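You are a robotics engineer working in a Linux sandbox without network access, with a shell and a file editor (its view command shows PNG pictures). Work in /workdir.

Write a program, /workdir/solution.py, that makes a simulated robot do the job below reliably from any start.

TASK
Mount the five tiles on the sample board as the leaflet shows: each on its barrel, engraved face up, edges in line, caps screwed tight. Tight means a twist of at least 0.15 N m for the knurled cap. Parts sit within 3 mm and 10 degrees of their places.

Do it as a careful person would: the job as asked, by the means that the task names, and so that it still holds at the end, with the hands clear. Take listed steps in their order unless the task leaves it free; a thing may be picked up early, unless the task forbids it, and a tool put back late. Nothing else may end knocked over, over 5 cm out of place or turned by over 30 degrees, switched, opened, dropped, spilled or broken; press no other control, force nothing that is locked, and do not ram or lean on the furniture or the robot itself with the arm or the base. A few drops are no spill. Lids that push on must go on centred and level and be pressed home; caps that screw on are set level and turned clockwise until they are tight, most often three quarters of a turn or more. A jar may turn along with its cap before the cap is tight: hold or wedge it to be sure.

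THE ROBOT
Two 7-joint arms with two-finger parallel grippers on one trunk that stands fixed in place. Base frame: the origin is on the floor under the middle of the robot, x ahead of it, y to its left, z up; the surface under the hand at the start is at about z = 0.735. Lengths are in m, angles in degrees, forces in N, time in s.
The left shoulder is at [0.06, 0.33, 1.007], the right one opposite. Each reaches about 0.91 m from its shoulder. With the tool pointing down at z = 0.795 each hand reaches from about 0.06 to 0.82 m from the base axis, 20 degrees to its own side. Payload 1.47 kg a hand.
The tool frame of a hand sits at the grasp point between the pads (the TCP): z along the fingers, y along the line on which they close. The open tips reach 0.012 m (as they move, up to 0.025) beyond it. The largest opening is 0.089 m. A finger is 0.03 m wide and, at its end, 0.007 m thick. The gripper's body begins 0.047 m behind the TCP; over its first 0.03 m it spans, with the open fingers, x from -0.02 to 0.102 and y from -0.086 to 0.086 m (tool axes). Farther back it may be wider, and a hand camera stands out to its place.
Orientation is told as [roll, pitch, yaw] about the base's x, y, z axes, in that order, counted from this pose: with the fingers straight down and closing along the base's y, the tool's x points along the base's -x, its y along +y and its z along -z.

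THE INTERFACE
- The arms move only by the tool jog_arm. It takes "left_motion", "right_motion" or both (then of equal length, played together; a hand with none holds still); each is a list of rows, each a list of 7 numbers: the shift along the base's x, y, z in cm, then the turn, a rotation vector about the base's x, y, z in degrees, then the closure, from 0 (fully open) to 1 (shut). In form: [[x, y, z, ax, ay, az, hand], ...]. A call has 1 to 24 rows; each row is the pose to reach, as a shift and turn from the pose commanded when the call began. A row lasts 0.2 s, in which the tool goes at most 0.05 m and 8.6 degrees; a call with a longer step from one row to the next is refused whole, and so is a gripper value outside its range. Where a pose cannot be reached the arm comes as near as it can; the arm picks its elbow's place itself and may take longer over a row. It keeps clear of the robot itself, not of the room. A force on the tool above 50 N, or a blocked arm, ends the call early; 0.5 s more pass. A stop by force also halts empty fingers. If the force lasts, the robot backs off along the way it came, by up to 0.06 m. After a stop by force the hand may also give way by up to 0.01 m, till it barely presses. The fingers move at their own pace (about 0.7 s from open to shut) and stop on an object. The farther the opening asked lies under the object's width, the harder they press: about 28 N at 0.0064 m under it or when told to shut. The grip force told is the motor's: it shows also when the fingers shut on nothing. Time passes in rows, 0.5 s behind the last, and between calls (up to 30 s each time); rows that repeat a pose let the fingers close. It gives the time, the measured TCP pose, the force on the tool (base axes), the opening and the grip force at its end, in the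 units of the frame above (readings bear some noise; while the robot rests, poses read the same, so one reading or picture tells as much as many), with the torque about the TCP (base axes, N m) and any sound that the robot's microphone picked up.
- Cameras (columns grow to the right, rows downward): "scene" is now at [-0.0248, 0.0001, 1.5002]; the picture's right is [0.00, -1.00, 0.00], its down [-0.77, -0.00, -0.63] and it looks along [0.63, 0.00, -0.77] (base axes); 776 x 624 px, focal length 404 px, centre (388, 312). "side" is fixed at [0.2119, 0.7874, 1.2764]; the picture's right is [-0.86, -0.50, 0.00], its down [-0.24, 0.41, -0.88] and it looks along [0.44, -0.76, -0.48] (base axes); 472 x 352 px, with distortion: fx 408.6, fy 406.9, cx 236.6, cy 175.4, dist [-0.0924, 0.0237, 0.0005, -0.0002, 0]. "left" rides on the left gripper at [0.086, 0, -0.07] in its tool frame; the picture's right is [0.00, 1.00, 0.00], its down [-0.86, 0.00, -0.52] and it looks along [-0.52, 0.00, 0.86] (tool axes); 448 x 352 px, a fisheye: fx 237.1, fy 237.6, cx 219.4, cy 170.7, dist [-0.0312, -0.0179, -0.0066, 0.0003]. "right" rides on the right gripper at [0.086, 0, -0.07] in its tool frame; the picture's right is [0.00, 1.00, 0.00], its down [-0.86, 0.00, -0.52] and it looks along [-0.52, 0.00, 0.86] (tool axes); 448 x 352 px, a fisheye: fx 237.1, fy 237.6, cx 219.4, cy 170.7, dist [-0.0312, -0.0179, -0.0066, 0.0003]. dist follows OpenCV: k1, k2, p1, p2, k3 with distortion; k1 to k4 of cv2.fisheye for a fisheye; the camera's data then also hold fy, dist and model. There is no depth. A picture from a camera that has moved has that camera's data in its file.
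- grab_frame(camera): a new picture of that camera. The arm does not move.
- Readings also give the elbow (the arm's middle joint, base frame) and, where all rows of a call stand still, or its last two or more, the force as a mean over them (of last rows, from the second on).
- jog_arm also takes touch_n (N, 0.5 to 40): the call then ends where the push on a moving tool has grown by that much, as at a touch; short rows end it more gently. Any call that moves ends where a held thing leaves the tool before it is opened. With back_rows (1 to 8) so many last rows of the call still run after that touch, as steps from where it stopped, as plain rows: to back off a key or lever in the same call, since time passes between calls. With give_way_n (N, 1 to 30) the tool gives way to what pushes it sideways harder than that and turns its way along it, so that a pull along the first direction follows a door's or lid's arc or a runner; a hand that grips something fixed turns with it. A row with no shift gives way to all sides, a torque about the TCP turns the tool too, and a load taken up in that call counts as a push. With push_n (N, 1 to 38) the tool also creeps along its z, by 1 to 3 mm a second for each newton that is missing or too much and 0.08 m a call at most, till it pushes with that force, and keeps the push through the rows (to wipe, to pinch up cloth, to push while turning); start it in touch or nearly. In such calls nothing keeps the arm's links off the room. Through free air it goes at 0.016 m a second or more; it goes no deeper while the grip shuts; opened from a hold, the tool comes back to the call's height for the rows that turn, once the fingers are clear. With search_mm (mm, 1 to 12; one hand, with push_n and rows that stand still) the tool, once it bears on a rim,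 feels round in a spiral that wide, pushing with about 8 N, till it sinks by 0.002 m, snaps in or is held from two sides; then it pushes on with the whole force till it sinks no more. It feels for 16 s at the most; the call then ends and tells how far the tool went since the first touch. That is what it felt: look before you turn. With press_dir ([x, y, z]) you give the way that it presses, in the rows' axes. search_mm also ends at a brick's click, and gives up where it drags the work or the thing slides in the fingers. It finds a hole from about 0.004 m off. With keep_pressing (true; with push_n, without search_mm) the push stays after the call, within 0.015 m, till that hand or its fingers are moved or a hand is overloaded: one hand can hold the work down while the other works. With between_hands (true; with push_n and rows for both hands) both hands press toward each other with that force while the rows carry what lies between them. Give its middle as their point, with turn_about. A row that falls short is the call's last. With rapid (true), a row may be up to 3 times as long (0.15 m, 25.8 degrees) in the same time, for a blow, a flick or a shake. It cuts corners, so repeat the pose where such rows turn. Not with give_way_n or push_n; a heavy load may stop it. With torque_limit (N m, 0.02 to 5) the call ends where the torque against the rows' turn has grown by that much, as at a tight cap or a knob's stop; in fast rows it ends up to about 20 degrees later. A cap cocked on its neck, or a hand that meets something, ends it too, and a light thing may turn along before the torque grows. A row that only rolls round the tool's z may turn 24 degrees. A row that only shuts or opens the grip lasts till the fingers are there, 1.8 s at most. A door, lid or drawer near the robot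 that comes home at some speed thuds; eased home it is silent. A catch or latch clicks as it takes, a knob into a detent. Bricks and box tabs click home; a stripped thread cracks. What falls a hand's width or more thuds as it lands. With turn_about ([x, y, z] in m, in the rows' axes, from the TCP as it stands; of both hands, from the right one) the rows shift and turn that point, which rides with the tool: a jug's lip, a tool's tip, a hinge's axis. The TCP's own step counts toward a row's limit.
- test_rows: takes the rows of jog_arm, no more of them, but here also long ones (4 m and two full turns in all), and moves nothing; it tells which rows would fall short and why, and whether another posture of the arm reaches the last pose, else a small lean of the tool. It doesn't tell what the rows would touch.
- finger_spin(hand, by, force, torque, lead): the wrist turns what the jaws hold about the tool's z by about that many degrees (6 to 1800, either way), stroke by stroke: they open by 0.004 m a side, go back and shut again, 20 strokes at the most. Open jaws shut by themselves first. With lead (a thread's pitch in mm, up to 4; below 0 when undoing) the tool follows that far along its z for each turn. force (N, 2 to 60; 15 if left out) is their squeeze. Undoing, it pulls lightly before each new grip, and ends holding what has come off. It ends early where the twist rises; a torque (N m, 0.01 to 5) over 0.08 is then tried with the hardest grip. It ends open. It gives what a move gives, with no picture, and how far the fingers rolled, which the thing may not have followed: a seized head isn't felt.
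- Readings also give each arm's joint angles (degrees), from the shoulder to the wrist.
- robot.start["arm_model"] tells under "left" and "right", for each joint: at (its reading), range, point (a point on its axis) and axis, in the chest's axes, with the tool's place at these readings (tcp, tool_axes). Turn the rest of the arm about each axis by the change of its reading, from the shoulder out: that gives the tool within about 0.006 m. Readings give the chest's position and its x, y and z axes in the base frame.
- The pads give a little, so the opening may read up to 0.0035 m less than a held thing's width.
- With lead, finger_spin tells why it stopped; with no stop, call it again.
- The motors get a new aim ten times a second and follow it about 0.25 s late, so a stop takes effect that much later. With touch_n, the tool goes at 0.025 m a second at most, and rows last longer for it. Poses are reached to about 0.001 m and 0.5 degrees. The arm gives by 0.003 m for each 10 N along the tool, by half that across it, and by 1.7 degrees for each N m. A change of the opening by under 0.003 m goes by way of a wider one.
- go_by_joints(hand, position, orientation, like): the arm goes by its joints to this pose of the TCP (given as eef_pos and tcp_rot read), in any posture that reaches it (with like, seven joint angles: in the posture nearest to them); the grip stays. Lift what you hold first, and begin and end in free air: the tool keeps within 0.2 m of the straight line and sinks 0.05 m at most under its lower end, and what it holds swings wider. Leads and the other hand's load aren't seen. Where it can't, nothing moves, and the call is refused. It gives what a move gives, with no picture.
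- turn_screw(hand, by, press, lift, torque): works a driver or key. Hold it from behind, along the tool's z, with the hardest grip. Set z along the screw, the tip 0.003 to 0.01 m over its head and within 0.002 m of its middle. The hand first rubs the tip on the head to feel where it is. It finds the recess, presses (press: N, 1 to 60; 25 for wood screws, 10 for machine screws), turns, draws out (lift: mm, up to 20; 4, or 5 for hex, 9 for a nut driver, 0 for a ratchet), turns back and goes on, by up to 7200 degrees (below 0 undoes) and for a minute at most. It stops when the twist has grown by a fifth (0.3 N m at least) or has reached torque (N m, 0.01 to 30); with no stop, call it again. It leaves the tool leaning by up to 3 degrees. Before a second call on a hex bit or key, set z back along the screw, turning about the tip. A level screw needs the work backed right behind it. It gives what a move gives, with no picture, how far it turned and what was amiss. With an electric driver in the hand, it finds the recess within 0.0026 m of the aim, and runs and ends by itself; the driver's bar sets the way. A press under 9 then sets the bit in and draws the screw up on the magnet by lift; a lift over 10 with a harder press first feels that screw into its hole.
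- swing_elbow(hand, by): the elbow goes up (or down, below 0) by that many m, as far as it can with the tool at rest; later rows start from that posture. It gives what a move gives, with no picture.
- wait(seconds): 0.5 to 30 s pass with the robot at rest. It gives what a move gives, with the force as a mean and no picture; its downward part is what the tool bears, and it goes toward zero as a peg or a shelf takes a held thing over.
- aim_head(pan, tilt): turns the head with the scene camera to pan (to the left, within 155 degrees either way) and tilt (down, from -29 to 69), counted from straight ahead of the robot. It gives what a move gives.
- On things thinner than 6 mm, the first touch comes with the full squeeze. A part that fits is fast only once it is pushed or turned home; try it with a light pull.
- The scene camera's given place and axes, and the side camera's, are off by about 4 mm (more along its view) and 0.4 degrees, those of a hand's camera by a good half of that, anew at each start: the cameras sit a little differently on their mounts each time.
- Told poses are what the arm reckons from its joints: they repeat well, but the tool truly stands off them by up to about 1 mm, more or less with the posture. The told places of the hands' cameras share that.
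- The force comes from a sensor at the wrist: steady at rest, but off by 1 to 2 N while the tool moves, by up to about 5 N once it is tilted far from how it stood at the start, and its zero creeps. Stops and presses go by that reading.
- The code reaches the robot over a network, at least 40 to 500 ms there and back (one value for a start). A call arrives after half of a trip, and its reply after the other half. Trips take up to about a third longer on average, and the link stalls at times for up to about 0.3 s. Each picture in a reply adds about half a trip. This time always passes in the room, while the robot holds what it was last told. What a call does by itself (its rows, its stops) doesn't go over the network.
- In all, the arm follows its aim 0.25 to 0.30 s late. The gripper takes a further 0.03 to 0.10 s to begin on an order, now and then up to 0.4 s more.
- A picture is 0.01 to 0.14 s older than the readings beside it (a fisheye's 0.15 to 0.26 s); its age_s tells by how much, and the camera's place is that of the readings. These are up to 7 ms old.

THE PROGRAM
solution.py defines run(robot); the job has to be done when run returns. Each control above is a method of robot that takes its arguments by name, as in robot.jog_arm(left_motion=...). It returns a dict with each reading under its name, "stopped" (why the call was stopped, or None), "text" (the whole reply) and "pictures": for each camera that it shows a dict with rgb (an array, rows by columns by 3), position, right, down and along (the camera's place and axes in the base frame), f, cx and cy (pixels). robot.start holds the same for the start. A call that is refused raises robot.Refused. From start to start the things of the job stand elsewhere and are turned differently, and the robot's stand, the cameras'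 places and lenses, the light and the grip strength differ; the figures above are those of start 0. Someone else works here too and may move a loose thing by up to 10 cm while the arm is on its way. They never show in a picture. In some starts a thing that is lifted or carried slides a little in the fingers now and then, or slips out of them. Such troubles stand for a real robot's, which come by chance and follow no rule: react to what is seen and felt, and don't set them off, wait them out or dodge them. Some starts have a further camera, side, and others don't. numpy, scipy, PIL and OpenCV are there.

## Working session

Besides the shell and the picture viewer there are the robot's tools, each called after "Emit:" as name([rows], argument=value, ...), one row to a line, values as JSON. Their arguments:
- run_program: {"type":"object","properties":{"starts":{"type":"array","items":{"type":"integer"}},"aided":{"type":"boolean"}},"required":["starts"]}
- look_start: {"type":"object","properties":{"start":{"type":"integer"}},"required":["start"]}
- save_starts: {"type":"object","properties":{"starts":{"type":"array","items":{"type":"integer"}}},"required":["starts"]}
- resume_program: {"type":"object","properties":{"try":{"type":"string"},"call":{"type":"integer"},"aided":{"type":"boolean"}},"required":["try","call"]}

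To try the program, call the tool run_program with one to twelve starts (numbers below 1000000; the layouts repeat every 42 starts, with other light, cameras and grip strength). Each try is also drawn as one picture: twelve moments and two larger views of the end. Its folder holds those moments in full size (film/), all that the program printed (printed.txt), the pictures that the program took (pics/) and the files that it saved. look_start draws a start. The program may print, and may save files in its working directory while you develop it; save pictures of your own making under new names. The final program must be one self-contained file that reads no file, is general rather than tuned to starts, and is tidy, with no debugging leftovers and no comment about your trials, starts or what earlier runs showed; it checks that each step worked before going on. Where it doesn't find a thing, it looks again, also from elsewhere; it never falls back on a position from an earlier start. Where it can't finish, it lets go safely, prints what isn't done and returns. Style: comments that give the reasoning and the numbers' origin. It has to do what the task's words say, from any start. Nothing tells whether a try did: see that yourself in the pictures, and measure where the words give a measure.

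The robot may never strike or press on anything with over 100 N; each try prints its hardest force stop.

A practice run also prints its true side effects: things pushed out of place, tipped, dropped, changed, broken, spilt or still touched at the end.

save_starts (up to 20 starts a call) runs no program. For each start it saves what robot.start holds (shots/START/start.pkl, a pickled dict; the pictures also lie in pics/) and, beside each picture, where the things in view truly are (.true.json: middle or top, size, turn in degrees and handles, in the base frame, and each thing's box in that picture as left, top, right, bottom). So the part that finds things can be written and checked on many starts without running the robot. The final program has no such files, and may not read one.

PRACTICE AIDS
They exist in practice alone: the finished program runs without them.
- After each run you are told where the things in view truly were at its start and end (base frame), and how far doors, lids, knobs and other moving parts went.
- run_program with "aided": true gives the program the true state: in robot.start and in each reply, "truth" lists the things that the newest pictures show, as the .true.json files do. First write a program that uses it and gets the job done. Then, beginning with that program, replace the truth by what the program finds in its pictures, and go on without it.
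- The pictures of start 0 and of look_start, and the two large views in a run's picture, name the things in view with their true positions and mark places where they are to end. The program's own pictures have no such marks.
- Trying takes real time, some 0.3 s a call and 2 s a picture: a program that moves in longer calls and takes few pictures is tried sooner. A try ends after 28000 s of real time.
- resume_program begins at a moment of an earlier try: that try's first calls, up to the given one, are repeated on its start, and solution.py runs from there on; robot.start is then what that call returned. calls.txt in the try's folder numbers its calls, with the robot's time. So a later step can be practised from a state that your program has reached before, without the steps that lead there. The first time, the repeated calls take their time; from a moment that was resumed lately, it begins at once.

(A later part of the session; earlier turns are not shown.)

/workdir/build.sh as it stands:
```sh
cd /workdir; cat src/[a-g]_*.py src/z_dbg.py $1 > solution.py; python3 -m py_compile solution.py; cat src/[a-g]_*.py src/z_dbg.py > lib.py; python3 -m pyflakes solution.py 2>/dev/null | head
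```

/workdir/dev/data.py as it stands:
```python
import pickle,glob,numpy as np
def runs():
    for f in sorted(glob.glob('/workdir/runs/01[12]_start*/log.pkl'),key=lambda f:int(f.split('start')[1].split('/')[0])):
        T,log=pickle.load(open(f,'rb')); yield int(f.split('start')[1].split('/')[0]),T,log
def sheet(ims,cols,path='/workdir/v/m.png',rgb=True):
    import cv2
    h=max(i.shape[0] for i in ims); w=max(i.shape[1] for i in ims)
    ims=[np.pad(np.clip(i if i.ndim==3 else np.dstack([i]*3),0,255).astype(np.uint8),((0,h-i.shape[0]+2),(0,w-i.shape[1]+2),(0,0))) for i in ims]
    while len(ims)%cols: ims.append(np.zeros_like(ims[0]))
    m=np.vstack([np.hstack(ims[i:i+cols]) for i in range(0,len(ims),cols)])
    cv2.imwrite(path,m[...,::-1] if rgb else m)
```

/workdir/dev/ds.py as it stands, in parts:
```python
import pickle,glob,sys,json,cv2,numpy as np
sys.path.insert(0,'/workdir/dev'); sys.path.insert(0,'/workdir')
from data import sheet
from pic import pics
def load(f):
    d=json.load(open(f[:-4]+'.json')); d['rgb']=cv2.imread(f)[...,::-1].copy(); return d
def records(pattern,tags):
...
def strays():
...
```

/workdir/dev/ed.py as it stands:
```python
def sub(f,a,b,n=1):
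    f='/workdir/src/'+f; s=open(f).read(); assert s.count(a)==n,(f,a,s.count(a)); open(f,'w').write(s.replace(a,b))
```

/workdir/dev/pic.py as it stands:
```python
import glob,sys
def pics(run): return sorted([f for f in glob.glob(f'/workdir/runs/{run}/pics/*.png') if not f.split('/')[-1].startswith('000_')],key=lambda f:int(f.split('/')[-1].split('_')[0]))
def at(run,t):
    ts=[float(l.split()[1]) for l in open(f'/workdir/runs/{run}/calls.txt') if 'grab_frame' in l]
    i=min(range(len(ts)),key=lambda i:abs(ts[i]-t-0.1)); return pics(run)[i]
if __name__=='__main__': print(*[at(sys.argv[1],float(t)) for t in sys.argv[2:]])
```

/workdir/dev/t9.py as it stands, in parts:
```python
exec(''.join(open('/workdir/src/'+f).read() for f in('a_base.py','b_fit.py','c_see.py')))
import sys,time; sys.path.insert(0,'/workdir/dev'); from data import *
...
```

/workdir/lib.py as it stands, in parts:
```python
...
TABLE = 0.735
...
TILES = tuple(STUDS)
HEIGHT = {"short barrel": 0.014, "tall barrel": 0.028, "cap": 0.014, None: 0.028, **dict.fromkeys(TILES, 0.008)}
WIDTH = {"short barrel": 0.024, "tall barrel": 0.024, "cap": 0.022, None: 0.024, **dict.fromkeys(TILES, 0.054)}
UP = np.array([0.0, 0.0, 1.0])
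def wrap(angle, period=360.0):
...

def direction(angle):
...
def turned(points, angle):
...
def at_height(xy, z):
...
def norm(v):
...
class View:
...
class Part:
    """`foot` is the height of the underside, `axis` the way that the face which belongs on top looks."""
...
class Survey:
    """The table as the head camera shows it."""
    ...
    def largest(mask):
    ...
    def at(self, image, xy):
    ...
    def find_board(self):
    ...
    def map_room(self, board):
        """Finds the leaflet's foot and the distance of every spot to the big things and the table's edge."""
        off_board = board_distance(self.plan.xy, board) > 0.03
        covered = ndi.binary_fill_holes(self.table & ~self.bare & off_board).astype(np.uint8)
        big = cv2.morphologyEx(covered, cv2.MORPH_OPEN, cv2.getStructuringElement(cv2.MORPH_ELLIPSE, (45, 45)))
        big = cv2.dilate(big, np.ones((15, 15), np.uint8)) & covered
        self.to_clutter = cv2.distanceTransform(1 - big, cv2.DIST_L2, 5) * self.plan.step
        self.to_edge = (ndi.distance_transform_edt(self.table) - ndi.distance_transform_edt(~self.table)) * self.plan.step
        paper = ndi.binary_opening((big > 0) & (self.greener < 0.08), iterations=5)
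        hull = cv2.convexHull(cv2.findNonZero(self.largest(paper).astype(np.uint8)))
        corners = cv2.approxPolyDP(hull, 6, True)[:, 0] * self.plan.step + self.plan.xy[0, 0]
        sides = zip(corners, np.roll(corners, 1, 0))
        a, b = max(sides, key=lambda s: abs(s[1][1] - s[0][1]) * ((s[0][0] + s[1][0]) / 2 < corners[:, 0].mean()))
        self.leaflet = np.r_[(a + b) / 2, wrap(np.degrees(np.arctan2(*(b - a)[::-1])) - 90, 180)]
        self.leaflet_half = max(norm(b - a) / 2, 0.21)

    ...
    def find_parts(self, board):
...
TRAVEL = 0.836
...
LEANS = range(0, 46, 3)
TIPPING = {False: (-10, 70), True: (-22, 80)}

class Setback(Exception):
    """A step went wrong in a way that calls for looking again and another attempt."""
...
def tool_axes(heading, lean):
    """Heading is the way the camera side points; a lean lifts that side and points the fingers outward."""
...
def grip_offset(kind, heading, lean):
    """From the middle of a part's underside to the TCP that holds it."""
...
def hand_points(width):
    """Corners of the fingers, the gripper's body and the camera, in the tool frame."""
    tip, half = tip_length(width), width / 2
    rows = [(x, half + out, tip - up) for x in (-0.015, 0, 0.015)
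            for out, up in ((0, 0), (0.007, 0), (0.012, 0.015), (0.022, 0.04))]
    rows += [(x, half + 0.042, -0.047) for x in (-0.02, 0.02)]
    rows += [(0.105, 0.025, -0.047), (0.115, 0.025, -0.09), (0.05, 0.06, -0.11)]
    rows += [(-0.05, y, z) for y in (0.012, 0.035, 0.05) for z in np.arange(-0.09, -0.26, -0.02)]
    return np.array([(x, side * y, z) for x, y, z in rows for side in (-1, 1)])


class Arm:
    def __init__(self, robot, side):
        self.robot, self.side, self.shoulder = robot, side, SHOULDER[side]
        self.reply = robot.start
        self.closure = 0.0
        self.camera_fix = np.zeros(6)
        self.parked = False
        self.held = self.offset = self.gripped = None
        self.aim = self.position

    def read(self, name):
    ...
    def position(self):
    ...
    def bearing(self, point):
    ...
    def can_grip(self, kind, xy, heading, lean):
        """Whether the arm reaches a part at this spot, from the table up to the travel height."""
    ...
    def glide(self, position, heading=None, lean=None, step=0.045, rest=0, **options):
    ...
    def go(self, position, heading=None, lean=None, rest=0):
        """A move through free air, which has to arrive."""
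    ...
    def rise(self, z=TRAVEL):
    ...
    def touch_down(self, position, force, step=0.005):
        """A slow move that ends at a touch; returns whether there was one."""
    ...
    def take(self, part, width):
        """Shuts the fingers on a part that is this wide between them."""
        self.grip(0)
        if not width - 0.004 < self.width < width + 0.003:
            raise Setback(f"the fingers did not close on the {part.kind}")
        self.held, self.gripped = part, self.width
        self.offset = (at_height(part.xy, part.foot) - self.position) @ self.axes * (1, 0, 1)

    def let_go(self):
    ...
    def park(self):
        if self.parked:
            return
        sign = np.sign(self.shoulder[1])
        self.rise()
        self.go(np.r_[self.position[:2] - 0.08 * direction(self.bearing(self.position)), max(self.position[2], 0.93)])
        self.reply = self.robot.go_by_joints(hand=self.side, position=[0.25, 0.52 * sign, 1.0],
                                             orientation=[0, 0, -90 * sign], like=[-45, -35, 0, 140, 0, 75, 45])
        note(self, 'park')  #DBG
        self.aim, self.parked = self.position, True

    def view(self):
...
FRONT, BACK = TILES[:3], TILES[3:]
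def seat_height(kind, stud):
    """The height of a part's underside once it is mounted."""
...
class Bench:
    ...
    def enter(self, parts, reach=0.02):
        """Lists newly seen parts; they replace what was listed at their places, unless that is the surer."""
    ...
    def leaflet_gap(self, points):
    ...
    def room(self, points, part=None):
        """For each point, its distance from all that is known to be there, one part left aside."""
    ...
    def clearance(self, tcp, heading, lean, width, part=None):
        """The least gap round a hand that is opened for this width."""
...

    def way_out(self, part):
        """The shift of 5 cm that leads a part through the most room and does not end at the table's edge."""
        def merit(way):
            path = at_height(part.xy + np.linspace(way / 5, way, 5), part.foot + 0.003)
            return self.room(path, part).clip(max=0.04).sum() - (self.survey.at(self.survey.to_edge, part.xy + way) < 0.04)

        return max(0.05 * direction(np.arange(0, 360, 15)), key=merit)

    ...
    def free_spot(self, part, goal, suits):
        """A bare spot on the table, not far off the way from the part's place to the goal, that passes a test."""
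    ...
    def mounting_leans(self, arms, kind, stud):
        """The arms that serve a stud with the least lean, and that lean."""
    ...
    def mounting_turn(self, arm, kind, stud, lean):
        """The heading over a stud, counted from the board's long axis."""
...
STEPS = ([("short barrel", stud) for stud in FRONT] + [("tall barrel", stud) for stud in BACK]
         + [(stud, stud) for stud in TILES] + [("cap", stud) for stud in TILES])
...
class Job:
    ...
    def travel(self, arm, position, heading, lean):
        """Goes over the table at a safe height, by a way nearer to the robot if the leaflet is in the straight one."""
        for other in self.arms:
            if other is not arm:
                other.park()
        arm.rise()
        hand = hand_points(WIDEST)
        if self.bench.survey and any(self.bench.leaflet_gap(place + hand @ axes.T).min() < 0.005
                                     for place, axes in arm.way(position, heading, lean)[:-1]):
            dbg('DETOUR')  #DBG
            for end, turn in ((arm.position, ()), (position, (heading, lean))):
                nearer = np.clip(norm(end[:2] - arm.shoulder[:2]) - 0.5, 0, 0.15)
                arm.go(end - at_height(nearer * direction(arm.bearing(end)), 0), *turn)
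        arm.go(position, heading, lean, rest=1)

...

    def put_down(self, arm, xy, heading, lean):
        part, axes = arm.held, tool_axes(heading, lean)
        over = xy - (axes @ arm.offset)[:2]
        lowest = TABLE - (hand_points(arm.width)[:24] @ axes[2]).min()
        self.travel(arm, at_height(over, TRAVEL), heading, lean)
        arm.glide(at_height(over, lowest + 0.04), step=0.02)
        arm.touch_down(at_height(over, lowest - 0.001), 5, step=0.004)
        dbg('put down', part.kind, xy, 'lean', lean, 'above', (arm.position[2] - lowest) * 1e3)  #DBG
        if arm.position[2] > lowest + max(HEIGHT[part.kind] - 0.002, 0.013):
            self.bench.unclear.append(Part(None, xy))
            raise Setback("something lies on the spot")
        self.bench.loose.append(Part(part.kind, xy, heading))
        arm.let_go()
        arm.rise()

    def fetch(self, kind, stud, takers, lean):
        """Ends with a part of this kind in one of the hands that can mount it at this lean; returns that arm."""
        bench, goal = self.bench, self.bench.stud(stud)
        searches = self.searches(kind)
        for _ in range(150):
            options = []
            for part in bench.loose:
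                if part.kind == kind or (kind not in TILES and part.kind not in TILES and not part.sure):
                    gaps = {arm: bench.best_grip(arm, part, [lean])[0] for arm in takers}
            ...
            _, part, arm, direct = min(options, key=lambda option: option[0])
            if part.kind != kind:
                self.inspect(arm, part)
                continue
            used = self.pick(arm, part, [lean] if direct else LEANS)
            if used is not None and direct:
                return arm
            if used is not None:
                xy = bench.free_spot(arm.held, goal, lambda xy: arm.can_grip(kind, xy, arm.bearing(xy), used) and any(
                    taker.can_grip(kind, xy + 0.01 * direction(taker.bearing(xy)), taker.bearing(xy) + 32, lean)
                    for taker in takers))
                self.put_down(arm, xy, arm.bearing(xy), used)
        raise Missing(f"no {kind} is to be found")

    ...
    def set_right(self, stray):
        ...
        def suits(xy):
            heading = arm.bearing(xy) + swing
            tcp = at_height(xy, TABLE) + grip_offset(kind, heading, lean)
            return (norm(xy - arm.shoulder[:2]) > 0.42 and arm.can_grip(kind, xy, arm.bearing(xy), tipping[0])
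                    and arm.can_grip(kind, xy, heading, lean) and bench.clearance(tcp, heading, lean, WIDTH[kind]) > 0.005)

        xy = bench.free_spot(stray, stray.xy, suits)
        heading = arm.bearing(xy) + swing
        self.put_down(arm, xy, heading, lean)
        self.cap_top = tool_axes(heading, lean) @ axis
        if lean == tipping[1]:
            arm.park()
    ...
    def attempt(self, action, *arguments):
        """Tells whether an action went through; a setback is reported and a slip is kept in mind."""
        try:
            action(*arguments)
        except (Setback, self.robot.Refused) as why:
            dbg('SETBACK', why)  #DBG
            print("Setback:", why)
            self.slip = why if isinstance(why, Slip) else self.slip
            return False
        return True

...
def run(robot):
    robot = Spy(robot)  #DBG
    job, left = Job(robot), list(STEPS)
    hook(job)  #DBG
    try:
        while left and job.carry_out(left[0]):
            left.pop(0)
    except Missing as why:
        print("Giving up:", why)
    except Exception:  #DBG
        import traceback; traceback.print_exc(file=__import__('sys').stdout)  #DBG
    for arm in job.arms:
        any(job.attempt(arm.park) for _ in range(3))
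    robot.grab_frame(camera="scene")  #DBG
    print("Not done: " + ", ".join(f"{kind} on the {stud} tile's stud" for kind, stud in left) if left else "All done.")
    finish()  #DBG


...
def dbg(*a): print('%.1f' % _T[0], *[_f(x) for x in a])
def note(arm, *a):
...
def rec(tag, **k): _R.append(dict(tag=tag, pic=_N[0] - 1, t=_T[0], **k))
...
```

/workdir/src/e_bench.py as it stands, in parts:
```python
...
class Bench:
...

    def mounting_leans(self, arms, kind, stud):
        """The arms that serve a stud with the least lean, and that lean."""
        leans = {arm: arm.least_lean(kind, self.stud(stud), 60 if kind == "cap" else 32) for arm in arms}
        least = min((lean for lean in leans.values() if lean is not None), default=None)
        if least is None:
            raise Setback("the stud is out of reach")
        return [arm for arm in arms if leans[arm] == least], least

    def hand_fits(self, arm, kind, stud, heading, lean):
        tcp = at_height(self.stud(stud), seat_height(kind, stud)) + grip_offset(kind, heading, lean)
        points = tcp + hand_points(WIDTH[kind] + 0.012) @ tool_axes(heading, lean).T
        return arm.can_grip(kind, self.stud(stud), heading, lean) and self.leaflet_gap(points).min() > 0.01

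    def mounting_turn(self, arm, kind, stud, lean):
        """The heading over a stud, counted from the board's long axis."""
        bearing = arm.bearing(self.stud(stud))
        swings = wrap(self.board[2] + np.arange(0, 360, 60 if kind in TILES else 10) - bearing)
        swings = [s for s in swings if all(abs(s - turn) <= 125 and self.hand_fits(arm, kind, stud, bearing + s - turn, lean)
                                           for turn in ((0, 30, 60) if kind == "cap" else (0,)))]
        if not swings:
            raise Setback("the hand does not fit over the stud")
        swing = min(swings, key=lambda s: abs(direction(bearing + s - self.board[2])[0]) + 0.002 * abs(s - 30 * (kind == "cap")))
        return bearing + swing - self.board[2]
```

```bash
cd /workdir; grep -E '^(   \. )?(119[0-9]|12[0-9][0-9]|13[0-5][0-9])\.' runs/023_start132/printed.txt | grep -v -E '^   \. .* jog [0-9]+ \{\} ' | grep -v '  tile' | cut -c1-230 | head -60; python3 - <<'E'
import sys,cv2,pickle
sys.path.insert(0,'dev')
from pic import at
import numpy as np
R=pickle.load(open('runs/023_start132/rec.pkl','rb'))
for r in R:
    if r['tag']=='pic' and 1190<r['t']<1390 and r['truth']:
        print(round(r['t']),[(t['centre'],t['tilt']) for t in r['truth'] if 'cap' in t['name'] and (t['centre'][2]>0.75 or t['centre'][2]<0.7)], [(t['centre'],t.get('turn')) for t in r['truth'] if 'board' in t['name']])
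E
```

```text
   . 1190.5 l jog 11 {'touch_n': 5} [0.7056 0.2886 0.7619] h-3 l-0.0 w0.0339 F [1.2, -1.1, 0.1] Mz 0.01 J7 1.5 
1193.5 DROPPED cap t 0.893 (((0.560, 0.281, 0.780), 18))
1193.5 SETBACK the cap has slipped out of the fingers
   . 1204.6 l park [0.2496 0.5195 1.0005] h90 l0.1 w0.0536 F [1.5, -0.9, -0.1] Mz 0.02 J7 45.1 
1204.6 STEP (cap, white)
1214.9 EXAMINE cap [0.5581 0.2755] 3
1214.9   round [0.5612 0.1945] tall barrel [0.1263 0.1738 0.1362] lying 0.232 r 12.323 raised -0.153 rough 0.460
1214.9   round [0.6011 0.1893] cap [0.2012 0.2238 0.2342] lying 0.260 r 11.443 raised 0.428 rough 0.191
1214.9   round [0.5864 0.2244] tall barrel [0.1130 0.1344 0.1069] lying 0.198 r 12.048 raised -0.150 rough 0.532
1214.9   round [0.5596 0.2158] tall barrel [0.1397 0.1999 0.1466] lying 0.244 r 12.569 raised 0.216 rough 0.348
1214.9   round [0.5733 0.2214] cap [0.2084 0.1546 0.2144] lying 0.267 r 10.689 raised -0.064 rough 0.413
1214.9   round [0.6015 0.2067] tall barrel [0.1375 0.1840 0.1318] lying 0.214 r 11.877 raised 0.002 rough 0.322
1214.9   round [0.5565 0.2820] tall barrel [0.1789 0.2201 0.1685] lying 0.207 r 11.806 raised 0.169 rough 0.212
1214.9   stray cap score 0.338 [0.5592 0.2824 0.7779] [88.15 0.00 4.52]
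1226.4 EXAMINE cap [0.7054 0.2890] 3
1226.4   stray cap score 0.329 [0.6212 0.2213 0.7616] [175.75 67.51 45.15]
1235.4 EXAMINE cap [0.5484 0.1509] 3
1235.4   round [0.5838 0.0921] cap [0.1075 0.1169 0.1454] lying 0.181 r 10.358 raised -0.224 rough 0.218
1235.4   round [0.5550 0.0937] cap [0.1821 0.1431 0.2370] lying 0.225 r 11.286 raised 0.191 rough 0.237
1235.4   round [0.6010 0.2244] tall barrel [0.1165 0.2222 0.1225] lying 0.193 r 11.543 raised -0.286 rough 0.209
1235.4   round [0.5733 0.2060] short barrel [0.1452 0.1433 0.1126] lying 0.176 r 11.615 raised -0.165 rough 0.395
1235.4   round [0.5528 0.0550] cap [0.1297 0.0952 0.1588] lying 0.222 r 10.391 raised -0.253 rough 0.236
1235.4   round [0.6034 0.2187] cap [0.2271 0.1955 0.3088] lying 0.280 r 10.821 raised 0.254 rough 0.364
1235.4   round [0.5606 0.2270] tall barrel [0.1209 0.1398 0.1100] lying 0.204 r 11.865 raised 0.020 rough 0.260
1235.4   round [0.5578 0.2223] short barrel [0.2165 0.2035 0.1960] lying 0.247 r 11.465 raised 0.097 rough 0.490
1235.4   round [0.5827 0.2040] cap [0.1477 0.1217 0.1533] lying 0.164 r 11.026 raised -0.188 rough 0.302
1235.4   round [0.5872 0.2426] tall barrel [0.0295 0.0498 0.0459] lying 0.145 r 11.687 raised 0.011 rough 0.425
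1235.4   round [0.5966 0.2403] cap [0.1014 0.0903 0.1168] lying 0.172 r 10.157 raised -0.049 rough 0.430
1235.4   round [0.5476 0.0752] cap [0.1428 0.1211 0.1784] lying 0.237 r 10.262 raised -0.215 rough 0.264
1235.4   round [0.5758 0.0533] cap [0.0908 0.0719 0.1400] lying 0.202 r 10.189 raised -0.391 rough 0.232
1235.4   round [0.5886 0.0719] cap [0.1648 0.1269 0.1805] lying 0.245 r 10.460 raised 0.046 rough 0.235
1235.4   stray cap score 0.337 [0.5569 0.1043 0.7930] [110.48 90.00 8.67]
1246.0 EXAMINE cap [0.5386 0.0262] 3
1246.0   round [0.5609 0.0766] tall barrel [0.0637 0.1110 0.0708] lying 0.199 r 11.986 raised -0.304 rough 0.828
1246.0   round [0.5852 0.0874] cap [0.1778 0.1560 0.1878] lying 0.243 r 11.006 raised -0.245 rough 0.305
1246.0   round [0.5498 0.0958] tall barrel [0.0771 0.1585 0.0807] lying 0.298 r 10.812 raised 0.125 rough 0.183
1246.0   round [0.5881 0.0937] tall barrel [0.1508 0.1951 0.1948] lying 0.229 r 11.981 raised -0.124 rough 0.329
1246.0   round [0.5793 0.1128] tall barrel [0.0699 0.0707 0.0673] lying 0.154 r 11.849 raised 0.118 rough 0.345
1246.0   stray cap score 0.291 [0.5836 0.0722 0.7944] [263.78 90.00 5.41]
   . 1253.4 l park [0.2508 0.5197 1.0000] h90 l0.1 w0.0887 F [1.1, -0.9, -0.5] Mz 0.01 J7 45.1 
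1253.4 stock [0.55 0.15 265.53] [0.84 0.16 9.96] ((cap, [0.6638 0.0672]), (cap, [0.5658 -0.0874]), (cap, [0.6085 -0.0991]), (cap, [0.7368 0.5348]), (None, [0.4642 0.7759]))
1262.3   round [0.6641 0.0662] cap [0.4398 0.2717 0.5962] lying 0.289 r 10.730 raised 0.456 rough 0.033
1262.3 look cap [0.6638 0.0672] -> (cap, [0.2271 -1.0596]) ()
1262.3 pick left cap gap 0.029 swing 0.000 lean 0
   . 1268.5 l jog 11 {'touch_n': 5} [0.6637 0.0658 0.7625] h-24 l-0.1 w0.0336 F [1.2, -0.9, -0.1] Mz 0.01 J7 12.3 
1275.5 track [0.4311 -0.0674 0.1319] raised -0.268 124 1.000 [0.1627 0.1982]
   . 1280.3 l jog 3 {'touch_n': 6} [0.5494 0.2759 0.8152] h-4 l0.0 w0.0215 F [1.2, -0.8, -0.7] Mz 0.0 J7 10.1 stopped in row 3 (left hand): the force on the tool changed by as much as was asked; the commanded pose now lies on the 
1280.3 INSERT cap white sink -9.900 err [0.3991 0.0721] [1.20 -0.80 -0.70]
   . 1298.3 l jog 3 {'push_n': 5, 'search_mm': 4, 'press_dir': [0, 0, -1]} [0.5446 0.2752 0.8087] h-4 l0.3 w0.0215 F [0.7, -1.9, 4.3] Mz 0.01 J7 11.3 
1298.3 SEARCH sink -3.404 err [-4.40 -0.63] relative [-4.34 -0.96]
1304.6 track [0.0057 -0.0086 -0.0445] raised -0.112 124 1.000 [0.1623 0.1983]
   . 1308.4 l jog 3 {'touch_n': 6} [0.5491 0.2757 0.8094] h-4 l0.1 w0.0215 F [1.1, -0.5, -0.6] Mz 0.01 J7 9.8 
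   . 1310.9 l jog 7 {'touch_n': 6} [0.5491 0.2750 0.8018] h-4 l-0.0 w0.0212 F [1.3, -0.8, -0.2] Mz -0.01 J7 10.9 stopped in row 7 (left hand): the force on the tool changed by as much as was asked; the commanded pose now lies on t
1310.9 INSERT cap white sink 3.500 err [-0.0038 -0.8191] [1.30 -0.80 -0.20]
1316.4 track [0.2532 0.4956 -0.0576] raised -0.103 98 1.000 [0.2157 0.2341]
1316.4 SEEN white white 0.813 [-0.75 0.00 0.00 0.00 0.00 -18.00]
1319.2 track [-0.0987 -0.1484 0.0840] raised -0.185 124 1.000 [0.1631 0.1983]
   . 1324.6 l jog 7 {'touch_n': 5} [0.5500 0.2768 0.8026] h-5 l-0.3 w0.0336 F [1.4, -0.6, -0.4] Mz 0.01 J7 10.4 
1334.1 turn white -200 [1.70 -2.60 -0.30] -138.221 136.779 False
1335.5 GRASP left white [0.5495 0.2761] 0.763 [0.0000 0.0000 1.0000] swing -46.081 lean 0 width 0.054 gap 0.023
1194 [([0.56, 0.281, 0.78], 18)] [([0.549, 0.15, 0.763], None)]
1209 [([0.56, 0.281, 0.78], 18)] [([0.549, 0.15, 0.763], None)]
1212 [([0.56, 0.281, 0.78], 18)] [([0.549, 0.15, 0.763], None)]
1215 [([0.56, 0.281, 0.78], 18)] [([0.549, 0.15, 0.763], None)]
1220 [([0.56, 0.281, 0.78], 18)] [([0.549, 0.15, 0.763], None)]
1223 [([0.56, 0.281, 0.78], 18)] [([0.549, 0.15, 0.763], None)]
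1226 [([0.56, 0.281, 0.78], 18)] [([0.549, 0.15, 0.763], None)]
1230 [([0.56, 0.281, 0.78], 18)] [([0.549, 0.15, 0.763], None)]
1233 [([0.56, 0.281, 0.78], 18)] [([0.549, 0.15, 0.763], None)]
1235 [([0.56, 0.281, 0.78], 18)] [([0.549, 0.15, 0.763], None)]
1241 [([0.56, 0.281, 0.78], 18)] [([0.549, 0.15, 0.763], None)]
1244 [([0.56, 0.281, 0.78], 18)] [([0.549, 0.15, 0.763], None)]
1246 [([0.56, 0.281, 0.78], 18)] [([0.549, 0.15, 0.763], None)]
1253 [([0.56, 0.281, 0.78], 18)] [([0.549, 0.15, 0.763], None)]
1259 [([0.56, 0.281, 0.78], 18)] [([0.549, 0.15, 0.763], None)]
1262 [([0.56, 0.281, 0.78], 18)] [([0.549, 0.15, 0.763], None)]
1276 [([0.56, 0.281, 0.78], 18), ([0.5, 0.281, 0.844], 0)] [([0.549, 0.15, 0.763], None)]
1305 [([0.57, 0.277, 0.778], 0), ([0.5, 0.28, 0.845], 7)] [([0.549, 0.15, 0.763], None)]
1316 [([0.608, 0.268, 0.756], 180), ([0.55, 0.275, 0.782], 0)] [([0.549, 0.151, 0.763], None)]
1319 [([0.608, 0.268, 0.756], 180), ([0.55, 0.275, 0.782], 0)] [([0.549, 0.151, 0.763], None)]
1362 [([0.607, 0.269, 0.756], 180), ([0.549, 0.275, 0.782], 0)] [([0.549, 0.151, 0.763], None)]
1370 [([0.607, 0.269, 0.756], 180), ([0.549, 0.275, 0.782], 0)] [([0.549, 0.151, 0.763], None)]
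1374 [([0.607, 0.269, 0.756], 180), ([0.549, 0.275, 0.782], 0)] [([0.549, 0.151, 0.763], None)]
1376 [([0.607, 0.269, 0.756], 180), ([0.549, 0.275, 0.782], 0)] [([0.549, 0.151, 0.763], None)]
1387 [([0.607, 0.269, 0.756], 180), ([0.549, 0.275, 0.782], 0), ([-0.208, 1.083, 0.011], 90)] [([0.549, 0.151, 0.763], None)]
```

```bash
cd /workdir; cp -r src src_v2; cd dev; python3 - <<'E'
from ed import sub
sub('d_arm.py','TIPPING = {False: (-10, 70), True: (-22, 80)}','TIPPING = {False: (-12, 62), True: (-22, 80)}')
sub('d_arm.py','''    rows += [(-0.05, y, z) for y in (0.012, 0.035, 0.05) for z in np.arange(-0.09, -0.26, -0.02)]
''','''    rows += [(x, y, z) for x, y in ((-0.06, 0.012), (-0.05, 0.035), (-0.05, 0.05)) for z in np.arange(-0.09, -0.26, -0.02)]
''')
sub('d_arm.py','self.held = self.offset = self.gripped = None','self.held = self.offset = self.gripped = self.grip_lean = None')
sub('d_arm.py','self.held, self.gripped = part, self.width','self.held, self.gripped, self.grip_lean = part, self.width, round(self.lean)')
sub('d_arm.py','''        self.rise()
        self.go(np.r_[self.position[:2] - 0.08 * direction(self.bearing(self.position)), max(self.position[2], 0.93)])
        self.reply = self.robot.go_by_joints(hand=self.side, position=[0.25, 0.52 * sign, 1.0],
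                                             orientation=[0, 0, -90 * sign], like=[-45, -35, 0, 140, 0, 75, 45])
        note(self, 'park')  #DBG
        self.aim, self.parked = self.position, True
''','''        if self.position[2] < TRAVEL - 0.003:
            self.glide(np.r_[self.aim[:2], TRAVEL])
        if self.lean > LEANS.stop:
            self.glide(self.aim, lean=0)
        for height in (0.93, 0.98, 1.03, 1.08):
            back = np.clip(norm(self.aim[:2] - self.shoulder[:2]) - 0.45, 0, 0.08)
            self.glide(np.r_[self.aim[:2] - back * direction(self.bearing(self.aim)), max(self.aim[2], height)])
            if self.position[2] > 0.9:
                try:
                    self.reply = self.robot.go_by_joints(hand=self.side, position=[0.25, 0.52 * sign, 1.0],
                                                         orientation=[0, 0, -90 * sign], like=[-45, -35, 0, 140, 0, 75, 45])
                except self.robot.Refused:
                    dbg('PARK REFUSED', self.position, self.read('joint angles'))  #DBG
                    continue
                note(self, 'park')  #DBG
                self.aim, self.parked = self.position, not self.reply["stopped"]
                if self.parked:
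                    return
        raise Setback(f"the {self.side} arm finds no way to its resting place")
''')
sub('e_bench.py','''    def way_out(self, part):''','''    def wrist_is_clear(self, tcp, heading, lean):
        """Whether the wrist, which hangs low behind a hand that lies nearly level, stays off the table."""
        ball = np.vstack([at_height(np.sin(t) * direction(np.arange(0, 360, 30)), -np.cos(t)) for t in (0, 0.5, 1)])
        points = tcp + tool_axes(heading, lean) @ (-0.076, 0, -0.247) + 0.06 * ball
        off_table = self.survey.at(self.survey.to_edge, points[:, :2]) < -0.01
        return np.all(off_table | (points[:, 2] > TABLE)) and self.room(points).min() > 0

    def way_out(self, part):''')
s=open('/workdir/src/g_job.py').read()
a=s.index('    def put_down('); b=s.index('    def fetch(')
s=s[:a]+'''    def put_down(self, arm, goal, lean, swing=0, suits=lambda xy: True):
        """Sets the held part on a free spot of the table, toward a goal; returns the spot."""
        bench, part, axes = self.bench, arm.held, tool_axes(0, lean)
        lowest = TABLE - (hand_points(arm.width) @ axes[2]).min()

        def pose(xy):
            heading = arm.bearing(xy) + swing
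            return at_height(xy - turned((axes @ arm.offset)[:2], heading), lowest), heading, lean

        def fits(xy):
            return (suits(xy) and all(arm.can_grip(part.kind, xy, arm.bearing(xy) + swing, a) for a in (arm.grip_lean, lean))
                    and bench.clearance(*pose(xy), WIDTH[part.kind]) > 0.005 and bench.wrist_is_clear(*pose(xy)))

        for _ in range(2):
            xy = bench.free_spot(part, goal, fits)
            tcp, heading, _ = pose(xy)
            for a in dict.fromkeys((arm.grip_lean, lean)):
                self.travel(arm, at_height(tcp[:2], TRAVEL), heading, a)
            arm.glide(tcp + 0.04 * UP, step=0.02)
            arm.touch_down(tcp - 0.001 * UP, 5, step=0.004)
            dbg('put down', part.kind, xy, 'lean', lean, 'above', (arm.position[2] - lowest) * 1e3, arm.read('joint angles'), (arm.reply['stopped'] or '')[30:70])  #DBG
            if arm.position[2] < lowest + max(HEIGHT[part.kind] - 0.002, 0.013):
                break
            bench.unclear.append(Part(None, xy))
        bench.loose.append(Part(part.kind, xy, heading))
        arm.let_go()
        arm.rise()
        return xy

'''+s[b:]
open('/workdir/src/g_job.py','w').write(s)
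sub('g_job.py','''                xy = bench.free_spot(arm.held, goal, lambda xy: arm.can_grip(kind, xy, arm.bearing(xy), used) and any(
                    taker.can_grip(kind, xy + 0.01 * direction(taker.bearing(xy)), taker.bearing(xy) + 32, lean)
                    for taker in takers))
                self.put_down(arm, xy, arm.bearing(xy), used)
''','''                self.put_down(arm, goal, used, suits=lambda xy: any(
                    taker.can_grip(kind, xy + 0.01 * direction(taker.bearing(xy)), taker.bearing(xy) + 32, lean)
                    for taker in takers))
''')
sub('g_job.py','''            heading = arm.bearing(xy) + swing
            tcp = at_height(xy, TABLE) + grip_offset(kind, heading, lean)
            return (norm(xy - arm.shoulder[:2]) > 0.42 and arm.can_grip(kind, xy, arm.bearing(xy), tipping[0])
                    and arm.can_grip(kind, xy, heading, lean) and bench.clearance(tcp, heading, lean, WIDTH[kind]) > 0.005)

        xy = bench.free_spot(stray, stray.xy, suits)
        heading = arm.bearing(xy) + swing
        self.put_down(arm, xy, heading, lean)
        self.cap_top = tool_axes(heading, lean) @ axis
''','''            return (norm(xy - arm.shoulder[:2]) > 0.42 and arm.can_grip(kind, xy, arm.bearing(xy), tipping[0])
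                    and norm(xy - stray.xy) > 0.06 and bench.survey.at(bench.survey.to_edge, xy) > 0.08)

        xy = self.put_down(arm, stray.xy, lean, swing, suits)
        self.cap_top = arm.axes @ axis
''')
sub('g_job.py','''            arm.rise()
            if arm.held:
                kind, lean = arm.held.kind, round(arm.lean)
                xy = self.bench.free_spot(arm.held, arm.position[:2], lambda xy: arm.can_grip(kind, xy, arm.bearing(xy), lean))
                self.put_down(arm, xy, arm.bearing(xy), lean)
            arm.park()
''','''            else:
                self.put_down(arm, arm.position[:2], arm.grip_lean)
            arm.park()
''')
sub('g_job.py','''    for arm in job.arms:
        any(job.attempt(arm.park) for _ in range(3))
''','''    any(job.attempt(job.recover) for _ in range(4))
''')
sub('g_job.py','except (Setback, self.robot.Refused) as why:','except (Setback, self.robot.Refused) as why:')
sub('c_see.py','''        hull = cv2.convexHull(cv2.findNonZero(self.largest(paper)''','''        if not paper.any():
            raise Setback("the leaflet is not to be seen")
        hull = cv2.convexHull(cv2.findNonZero(self.largest(paper)''')
E
cd ..; sh build.sh; cat > dev/x1.py <<'E'
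import sys,pickle,json,glob; sys.path.insert(0,'/workdir')
import lib
from lib import *
lib.dbg=lambda *a:None
class R: pass
for s in range(40):
    st=pickle.load(open(f'/workdir/shots/{s}/start.pkl','rb')); r=R(); r.start=st
    job=Job(r); b=job.bench; sv=Survey(View(st['pictures']['scene'])); b.board=sv.find_board(); sv.map_room(b.board); b.survey=sv
    b.enter(sv.find_parts(b.board))
    out=[]
    for k,stud in STEPS:
        try:
            t,lean=b.mounting_leans(job.arms,k,stud)
            for a in t: b.mounting_turn(a,k,stud,lean)
        except Setback as e: out.append((k,stud,str(e)))
    # spots for tipping
    res=[]
    for arm in job.arms:
        for kind in ('red','cap'):
            l0,lean=TIPPING[kind in TILES]; axes=tool_axes(0,lean); off=-grip_offset(kind,0,l0)@tool_axes(0,l0)
            lowest=TABLE-(hand_points(WIDTH[kind])@axes[2]).min()
            def pose(xy):
                h=arm.bearing(xy); return at_height(xy-turned((axes@off)[:2],h),lowest),h,lean
            def fits(xy):
                return norm(xy-arm.shoulder[:2])>0.42 and sv.at(sv.to_edge,xy)>0.08 and all(arm.can_grip(kind,xy,arm.bearing(xy),a) for a in (l0,lean)) and b.clearance(*pose(xy),WIDTH[kind])>0.005 and b.wrist_is_clear(*pose(xy))
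            try: res.append(np.round(b.free_spot(Part(kind,b.board[:2]),b.board[:2],fits),2))
            except Setback: res.append(None)
    print(s,out,*res)
E
python3 dev/x1.py
```

```text
0 [] [ 0.52 -0.13] [ 0.51 -0.12] [0.57 0.44] [0.51 0.09]
1 [] [0.55 0.  ] [0.57 0.05] [0.55 0.  ] [0.54 0.17]
2 [] [ 0.44 -0.07] [ 0.64 -0.09] [ 0.44 -0.07] [0.57 0.39]
3 [] [ 0.39 -0.06] [ 0.57 -0.12] [ 0.4  -0.07] [ 0.38 -0.06]
4 [] [ 0.52 -0.13] [ 0.6  -0.12] [0.52 0.17] [0.55 0.15]
5 [] [ 0.58 -0.12] [0.46 0.14] [0.54 0.54] [0.46 0.14]
6 [] [ 0.52 -0.26] [ 0.54 -0.24] [0.57 0.53] [0.52 0.45]
7 [] [ 0.42 -0.01] [0.42 0.  ] [0.44 0.53] [0.42 0.02]
8 [] [0.52 0.  ] [0.54 0.02] [0.52 0.  ] [0.52 0.03]
9 [] [ 0.52 -0.1 ] [ 0.52 -0.07] [0.52 0.32] [ 0.52 -0.07]
10 [] [ 0.55 -0.06] [ 0.55 -0.03] [0.57 0.59] [ 0.57 -0.03]
11 [] [ 0.52 -0.26] [ 0.6  -0.09] [0.44 0.12] [0.42 0.11]
12 [] [ 0.48 -0.28] [ 0.6  -0.01] [0.39 0.59] [0.52 0.24]
13 [] [ 0.54 -0.28] [0.42 0.06] [0.45 0.5 ] [0.42 0.05]
14 [] [ 0.55 -0.38] [0.48 0.15] [0.46 0.2 ] [0.46 0.17]
15 [] [ 0.51 -0.01] [0.54 0.  ] [ 0.51 -0.01] [0.54 0.  ]
16 [] [0.42 0.05] [0.42 0.06] [0.42 0.05] [0.42 0.06]
17 [] [0.54 0.02] [0.51 0.02] [0.5  0.02] [0.51 0.02]
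18 [] [ 0.54 -0.2 ] [ 0.55 -0.16] [0.54 0.51] [0.48 0.26]
19 [] [ 0.5  -0.31] [ 0.5  -0.03] [ 0.36 -0.07] [ 0.36 -0.06]
20 [] [ 0.52 -0.13] [ 0.52 -0.1 ] [0.52 0.5 ] [0.51 0.05]
21 [] [0.42 0.15] [0.42 0.11] [0.52 0.17] [ 0.44 -0.16]
22 [] [ 0.6  -0.26] [ 0.62 -0.06] [0.55 0.44] [0.46 0.14]
23 [] [ 0.48 -0.26] [ 0.51 -0.16] [0.46 0.21] [0.46 0.21]
24 [] [ 0.52 -0.07] [0.52 0.  ] [ 0.52 -0.06] [ 0.52 -0.01]
25 [] [ 0.58 -0.03] [ 0.6  -0.01] [0.62 0.29] [0.62 0.27]
26 [] [ 0.46 -0.2 ] [ 0.39 -0.06] [0.45 0.5 ] [ 0.38 -0.07]
27 [] [ 0.48 -0.1 ] [0.46 0.15] [0.48 0.21] [0.5 0.2]
28 [] [ 0.51 -0.31] [ 0.55 -0.06] [0.51 0.23] [0.52 0.21]
29 [] [ 0.48 -0.37] [ 0.48 -0.18] [0.52 0.35] [0.46 0.21]
30 [] [ 0.52 -0.06] [ 0.52 -0.04] [0.54 0.14] [ 0.52 -0.04]
31 [('black', 'black', 'the hand does not fit over the stud')] [ 0.6  -0.26] [0.48 0.12] [0.51 0.14] [0.54 0.14]
32 [] [ 0.51 -0.4 ] [ 0.54 -0.13] [0.51 0.18] [0.52 0.18]
33 [] [0.42 0.15] [0.44 0.15] [0.45 0.51] [0.44 0.14]
34 [] [0.38 0.15] [0.4  0.11] [0.42 0.11] [0.42 0.11]
35 [] [ 0.46 -0.07] [ 0.48 -0.07] [ 0.46 -0.07] [ 0.48 -0.07]
36 [] [ 0.4  -0.01] [ 0.46 -0.03] [0.54 0.34] [ 0.46 -0.03]
37 [] [ 0.48 -0.03] [0.46 0.  ] [ 0.42 -0.01] [0.55 0.26]
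38 [] [ 0.46 -0.07] [0.46 0.08] [ 0.46 -0.07] [0.46 0.08]
39 [] [0.38 0.06] [0.39 0.03] [0.5  0.27] [0.39 0.03]
```

```bash
cd /workdir; cat > dev/x2.py <<'E'
import sys,pickle,json,glob; sys.path.insert(0,'/workdir')
import lib
from lib import *
lib.dbg=lambda *a:None
class R: pass
for s in map(int,sys.argv[1:]):
    st=pickle.load(open(f'/workdir/shots/{s}/start.pkl','rb')); r=R(); r.start=st
    job=Job(r); b=job.bench; sv=Survey(View(st['pictures']['scene'])); b.board=sv.find_board(); sv.map_room(b.board); b.survey=sv
    print(b.board,sv.leaflet,sv.leaflet_half)
    for stud in TILES:
        t,lean=b.mounting_leans(job.arms,stud,stud)
        print(stud,b.stud(stud),[a.side for a in t],lean)
        for a in job.arms:
            be=a.bearing(b.stud(stud))
            for l in (lean,lean+3,lean+6):
              o=[]
              for sw in sorted(wrap(b.board[2]+np.arange(0,360,60)-be)):
                h=be+sw; tcp=at_height(b.stud(stud),seat_height(stud,stud))+grip_offset(stud,h,l)
                o.append('%4.0f:%d/%.3f'%(sw,a.can_grip(stud,b.stud(stud),h,l),b.leaflet_gap(tcp+hand_points(0.066)@tool_axes(h,l).T).min()))
              if stud=='black': print('  ',a.side,l,*o)
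E
python3 dev/x2.py 31
```

```text
[5.96348746e-01 1.99977788e-02 2.13793387e+01] [ 0.759       0.057      26.12545024] 0.21
white [ 0.48351056 -0.03384117] ['right', 'left'] 0
beige [0.59962962 0.01161709] ['right', 'left'] 0
black [0.71574868 0.05707536] ['left'] 0
   right 0 -129:0/0.005  -69:0/0.002   -9:0/-0.028   51:0/-0.002  111:0/0.002  171:0/0.034
   right 3 -129:0/0.004  -69:0/0.004   -9:0/-0.024   51:0/0.002  111:0/0.001  171:0/0.030
   right 6 -129:0/0.003  -69:0/0.005   -9:0/-0.019   51:0/0.005  111:0/-0.000  171:0/0.024
   left 0 -136:1/0.034  -76:1/0.005  -16:1/0.002   44:1/-0.028  104:1/-0.002  164:1/0.002
   left 3 -136:0/0.030  -76:1/0.004  -16:1/0.004   44:1/-0.024  104:0/0.002  164:0/0.001
   left 6 -136:0/0.024  -76:1/0.003  -16:1/0.005   44:1/-0.019  104:0/0.005  164:0/-0.000
red [0.52844661 0.0224107 ] ['right', 'left'] 0
teal [0.64456567 0.06786897] ['right', 'left'] 0
```

```bash
cd /workdir; ls shots/31/pics; python3 -c "
import json,glob
for t in json.load(open(glob.glob('shots/31/pics/*scene.true.json')[0]))['things']: print({k:v for k,v in t.items() if k not in('box',)})" | grep -i -E 'board|leaf'
```

```text
000_left.json
000_left.png
000_left.true.json
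000_right.json
000_right.png
000_right.true.json
000_scene.json
000_scene.png
000_scene.true.json
000_side.json
000_side.png
000_side.true.json
{'name': 'grey sample board', 'centre': [0.594, 0.018, 0.763], 'size': [0.34, 0.136, 0.057], 'yaw': 21.0, 'tilt': 0, 'foot_top_z': [0.735, 0.792]}
```

View /workdir/shots/31/pics/000_scene.png

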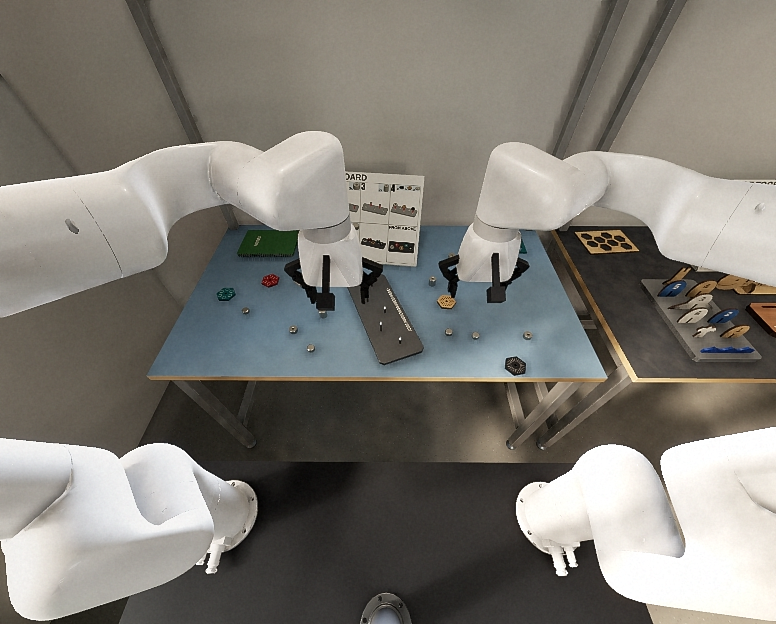

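```bash
cd /workdir/dev; python3 - <<'E'
from ed import sub
s=open('/workdir/src/e_bench.py').read()
a=s.index('    def mounting_leans(')
s=s[:a]+'''    def hand_fits(self, arm, kind, stud, heading, lean):
        tcp = at_height(self.stud(stud), seat_height(kind, stud)) + grip_offset(kind, heading, lean)
        points = tcp + hand_points(WIDTH[kind] + 0.012) @ tool_axes(heading, lean).T
        return arm.can_grip(kind, self.stud(stud), heading, lean) and self.leaflet_gap(points).min() > 0.01

    def mounting_swings(self, arm, kind, stud, lean):
        bearing = arm.bearing(self.stud(stud))
        swings = wrap(self.board[2] + np.arange(0, 360, 60 if kind in TILES else 10) - bearing)
        return [s for s in swings if all(abs(s - turn) <= 125 and self.hand_fits(arm, kind, stud, bearing + s - turn, lean)
                                         for turn in ((0, 30, 60) if kind == "cap" else (0,)))]

    def mounting_arms(self, arms, kind, stud):
        """The arms that serve a stud with the least lean, and that lean."""
        xy = self.stud(stud)
        for lean in LEANS:
            able = [arm for arm in arms if arm.can_grip(kind, xy, arm.bearing(xy) + (60 if kind == "cap" else 32), lean)
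                    and self.mounting_swings(arm, kind, stud, lean)]
            if able:
                return able, lean
        raise Setback("no hand gets at the stud")

    def mounting_turn(self, arm, kind, stud, lean):
        """The heading over a stud, counted from the board's long axis."""
        turn = arm.bearing(self.stud(stud)) - self.board[2]
        swings = self.mounting_swings(arm, kind, stud, lean)
        if not swings:
            raise Setback("the hand does not fit over the stud")
        return turn + min(swings, key=lambda s: abs(direction(turn + s)[0]) + 0.002 * abs(s - 30 * (kind == "cap")))
'''
open('/workdir/src/e_bench.py','w').write(s)
sub('g_job.py','mounting_leans','mounting_arms')
E
cd ..; sh build.sh; grep -n least_lean src/*.py; ls runs | sed 's/_start.*//' | uniq -c | tr '\n' ' '; ls runs/011_start*/pics | head -12; ls -d runs/011* runs/012* | sed 's/.*start//' | tr '\n' ' '
```

```text
src/d_arm.py:99:    def least_lean(self, kind, xy, swing=0):
src/g_job.py:67:                     if self.nearest_arm(p.xy).least_lean(p.kind, p.xy) is not None], 0.025)
      1 002       1 004       1 005       1 006       1 007       1 008       1 009       1 010       4 011      12 012       2 013       1 014       6 015      12 016       1 017       1 018      12 019       1 020       2 021      12 022      12 023 runs/011_start1/pics:
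000_left.json
000_left.png
000_right.json
000_right.png
000_scene.json
000_scene.png
000_side.json
000_side.png
004_scene.json
004_scene.png
008_left.json
1 3 4 9 47 48 50 54 57 59 61 63 67 69 70 73 
```

```bash
cd /workdir; cat > dev/x1.py <<'E'
from ds import *
import lib
from lib import *
lib.dbg=lambda *a:None
class R: pass
F={}
for d in sorted(glob.glob('/workdir/runs/0[12]*_start*')):
    s=int(d.split('start')[1]); P=[p for p in pics(d.split('/')[-1]) if p.endswith('scene.png')]
    if P: F[s%42]=P[0]
print(len(F),sorted(set(range(40))-set(F)))
for s in sorted(F):
    st=pickle.load(open(f'/workdir/shots/{s}/start.pkl','rb')); r=R(); r.start=st
    job=Job(r); b=job.bench; sv=Survey(View(load(F[s]))); b.board=sv.find_board(); sv.map_room(b.board); b.survey=sv
    out=[]
    for stud in TILES:
        o=''
        for k in ('short barrel' if stud in FRONT else 'tall barrel',stud,'cap'):
            t,lean=b.mounting_arms(job.arms,k,stud)
            o+=''.join(a.side[0] for a in t)+(str(lean) if lean else '')+'/%d '%min(len(b.mounting_swings(a,k,stud,lean)) for a in t)
        out.append(o)
    print(s,np.round(b.board,2),'|'.join(out))
E
cd dev; python3 x1.py
```

```text
25 [18, 20, 23, 24, 26, 29, 30, 32, 33, 34, 35, 36, 37, 38, 39]
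0 [6.7000e-01 8.0000e-02 2.7018e+02] l/25 l/4 l/19 |l/25 l/4 l/19 |rl/25 rl/5 rl/19 |l/25 l/4 l/19 |l/25 l/5 l/19 
1 [6.8000e-01 1.7000e-01 2.7994e+02] l/25 l/4 l/19 |l/25 l/4 l/19 |l/25 l/5 l/19 |l/25 l/4 l/19 |l/25 l/5 l/19 
2 [6.4000e-01 1.6000e-01 2.7492e+02] l/25 l/4 l/19 |l/25 l/4 l/19 |rl/25 rl/5 rl/19 |l/25 l/4 l/19 |l/25 l/5 l/19 
3 [5.0000e-01 1.0000e-01 2.7426e+02] rl/25 rl/4 rl/19 |rl/25 rl/4 rl/19 |rl/25 rl/4 rl/19 |rl/25 rl/4 rl/19 |rl/25 rl/4 rl/19 
4 [6.4000e-01 1.0000e-02 1.7735e+02] l18/9 l18/2 l30/6 |rl/25 rl/4 rl/19 |rl/25 rl/4 rl/19 |r/25 r/4 r/19 |rl/25 rl/4 rl/19 
5 [5.800e-01 1.500e-01 2.756e+02] l/25 l/4 l/19 |rl/25 rl/4 rl/19 |rl/25 rl/4 rl/19 |l/25 l/4 l/19 |rl/25 rl/5 rl/19 
6 [5.5000e-01 1.6000e-01 2.6526e+02] l/25 l/4 l/19 |rl/25 rl/4 rl/19 |rl/25 rl/4 rl/19 |l/25 l/4 l/19 |rl/25 rl/4 rl/19 
7 [5.6000e-01 1.1000e-01 2.6983e+02] l/25 l/4 l/19 |rl/25 rl/4 rl/19 |rl/25 rl/4 rl/19 |l/25 l/4 l/19 |rl/25 rl/4 rl/19 
8 [ 0.68  0.12 91.64] rl3/12 rl3/2 r3/8 |l/25 l/4 l/19 |l/25 l/4 l/19 |l/25 l/5 l/19 |l/25 l/4 l/19 
9 [6.2000e-01 5.0000e-02 3.5209e+02] rl/25 rl/4 rl/19 |rl/25 rl/4 rl/19 |l12/8 l12/1 l21/6 |rl/25 rl/4 rl/19 |l/25 l/4 l/19 
10 [7.2000e-01 1.7000e-01 2.6763e+02] l/25 l/4 l/19 |l/25 l/4 l/19 |l/25 l/4 l/19 |l/25 l/4 l/19 |l3/14 l3/2 l3/8 
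11 [5.4000e-01 1.3000e-01 2.7466e+02] l/25 l/4 l/19 |rl/25 rl/4 rl/19 |rl/25 rl/4 rl/19 |l/25 l/4 l/19 |rl/25 rl/5 rl/19 
12 [4.7000e-01 8.0000e-02 1.9653e+02] rl/25 rl/4 rl/19 |rl/25 rl/4 rl/19 |rl/25 rl/4 rl/19 |rl/25 rl/4 rl/19 |rl/25 rl/4 rl/19 
13 [5.4000e-01 1.5000e-01 2.7197e+02] l/25 l/4 l/19 |rl/25 rl/4 rl/19 |rl/25 rl/5 rl/19 |l/25 l/4 l/19 |rl/25 rl/4 rl/19 
14 [  0.6    0.   264.99] rl/25 rl/4 rl/19 |rl/25 rl/4 rl/19 |rl/25 rl/4 rl/19 |rl/25 rl/4 rl/19 |rl/25 rl/5 rl/19 
15 [6.8000e-01 1.1000e-01 2.6778e+02] l/25 l/4 l/19 |l/25 l/4 l/19 |rl/25 rl/5 rl/19 |l/25 l/4 l/19 |l/25 l/4 l/19 
16 [ 0.59  0.18 90.49] rl/21 rl/4 rl/19 |l/25 l/4 l/19 |l/25 l/4 l/19 |rl/25 rl/4 rl/19 |l/25 l/4 l/19 
17 [ 0.5   0.24 90.18] rl/25 rl/4 rl/19 |l/25 l/4 l/19 |l/25 l/4 l/19 |rl/25 rl/4 rl/19 |l/25 l/4 l/19 
19 [ 0.43  0.21 92.52] rl/25 rl/4 rl/19 |rl/25 rl/4 rl/19 |l/25 l/4 l/19 |rl/25 rl/4 rl/19 |rl/25 rl/4 rl/19 
21 [ 0.56 -0.1  90.52] r/25 r/4 r/19 |rl/25 rl/4 rl/19 |rl/25 rl/5 rl/19 |rl/25 rl/4 rl/19 |rl/25 rl/4 rl/19 
22 [6.0000e-01 2.1000e-01 2.7018e+02] l/25 l/4 l/19 |l/25 l/4 l/19 |rl/25 rl/4 rl/19 |l/25 l/4 l/19 |l/25 l/4 l/19 
25 [6.6000e-01 1.4000e-01 1.9611e+02] l6/8 l6/2 l12/7 |l/25 l/4 l/19 |rl/25 rl/4 rl/19 |l/25 l/4 l/19 |rl/25 rl/4 rl/19 
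27 [ 0.61  0.12 53.82] rl/25 rl/4 rl/19 |rl/25 rl/4 rl/19 |l/25 l/5 l/19 |rl/25 rl/4 rl/19 |l/25 l/4 l/19 
28 [6.400e-01 6.000e-02 3.542e+02] rl/25 rl/4 rl/19 |rl/25 rl/4 rl/19 |l15/7 l15/1 l27/6 |rl/25 rl/4 rl/19 |l/25 l/4 l/19 
31 [5.900e-01 1.000e-02 2.145e+01] rl/25 rl/4 rl/19 |rl/25 rl/4 rl/19 |l3/18 l3/3 l3/12 |rl/25 rl/4 rl/19 |rl/25 rl/4 rl/19 
```

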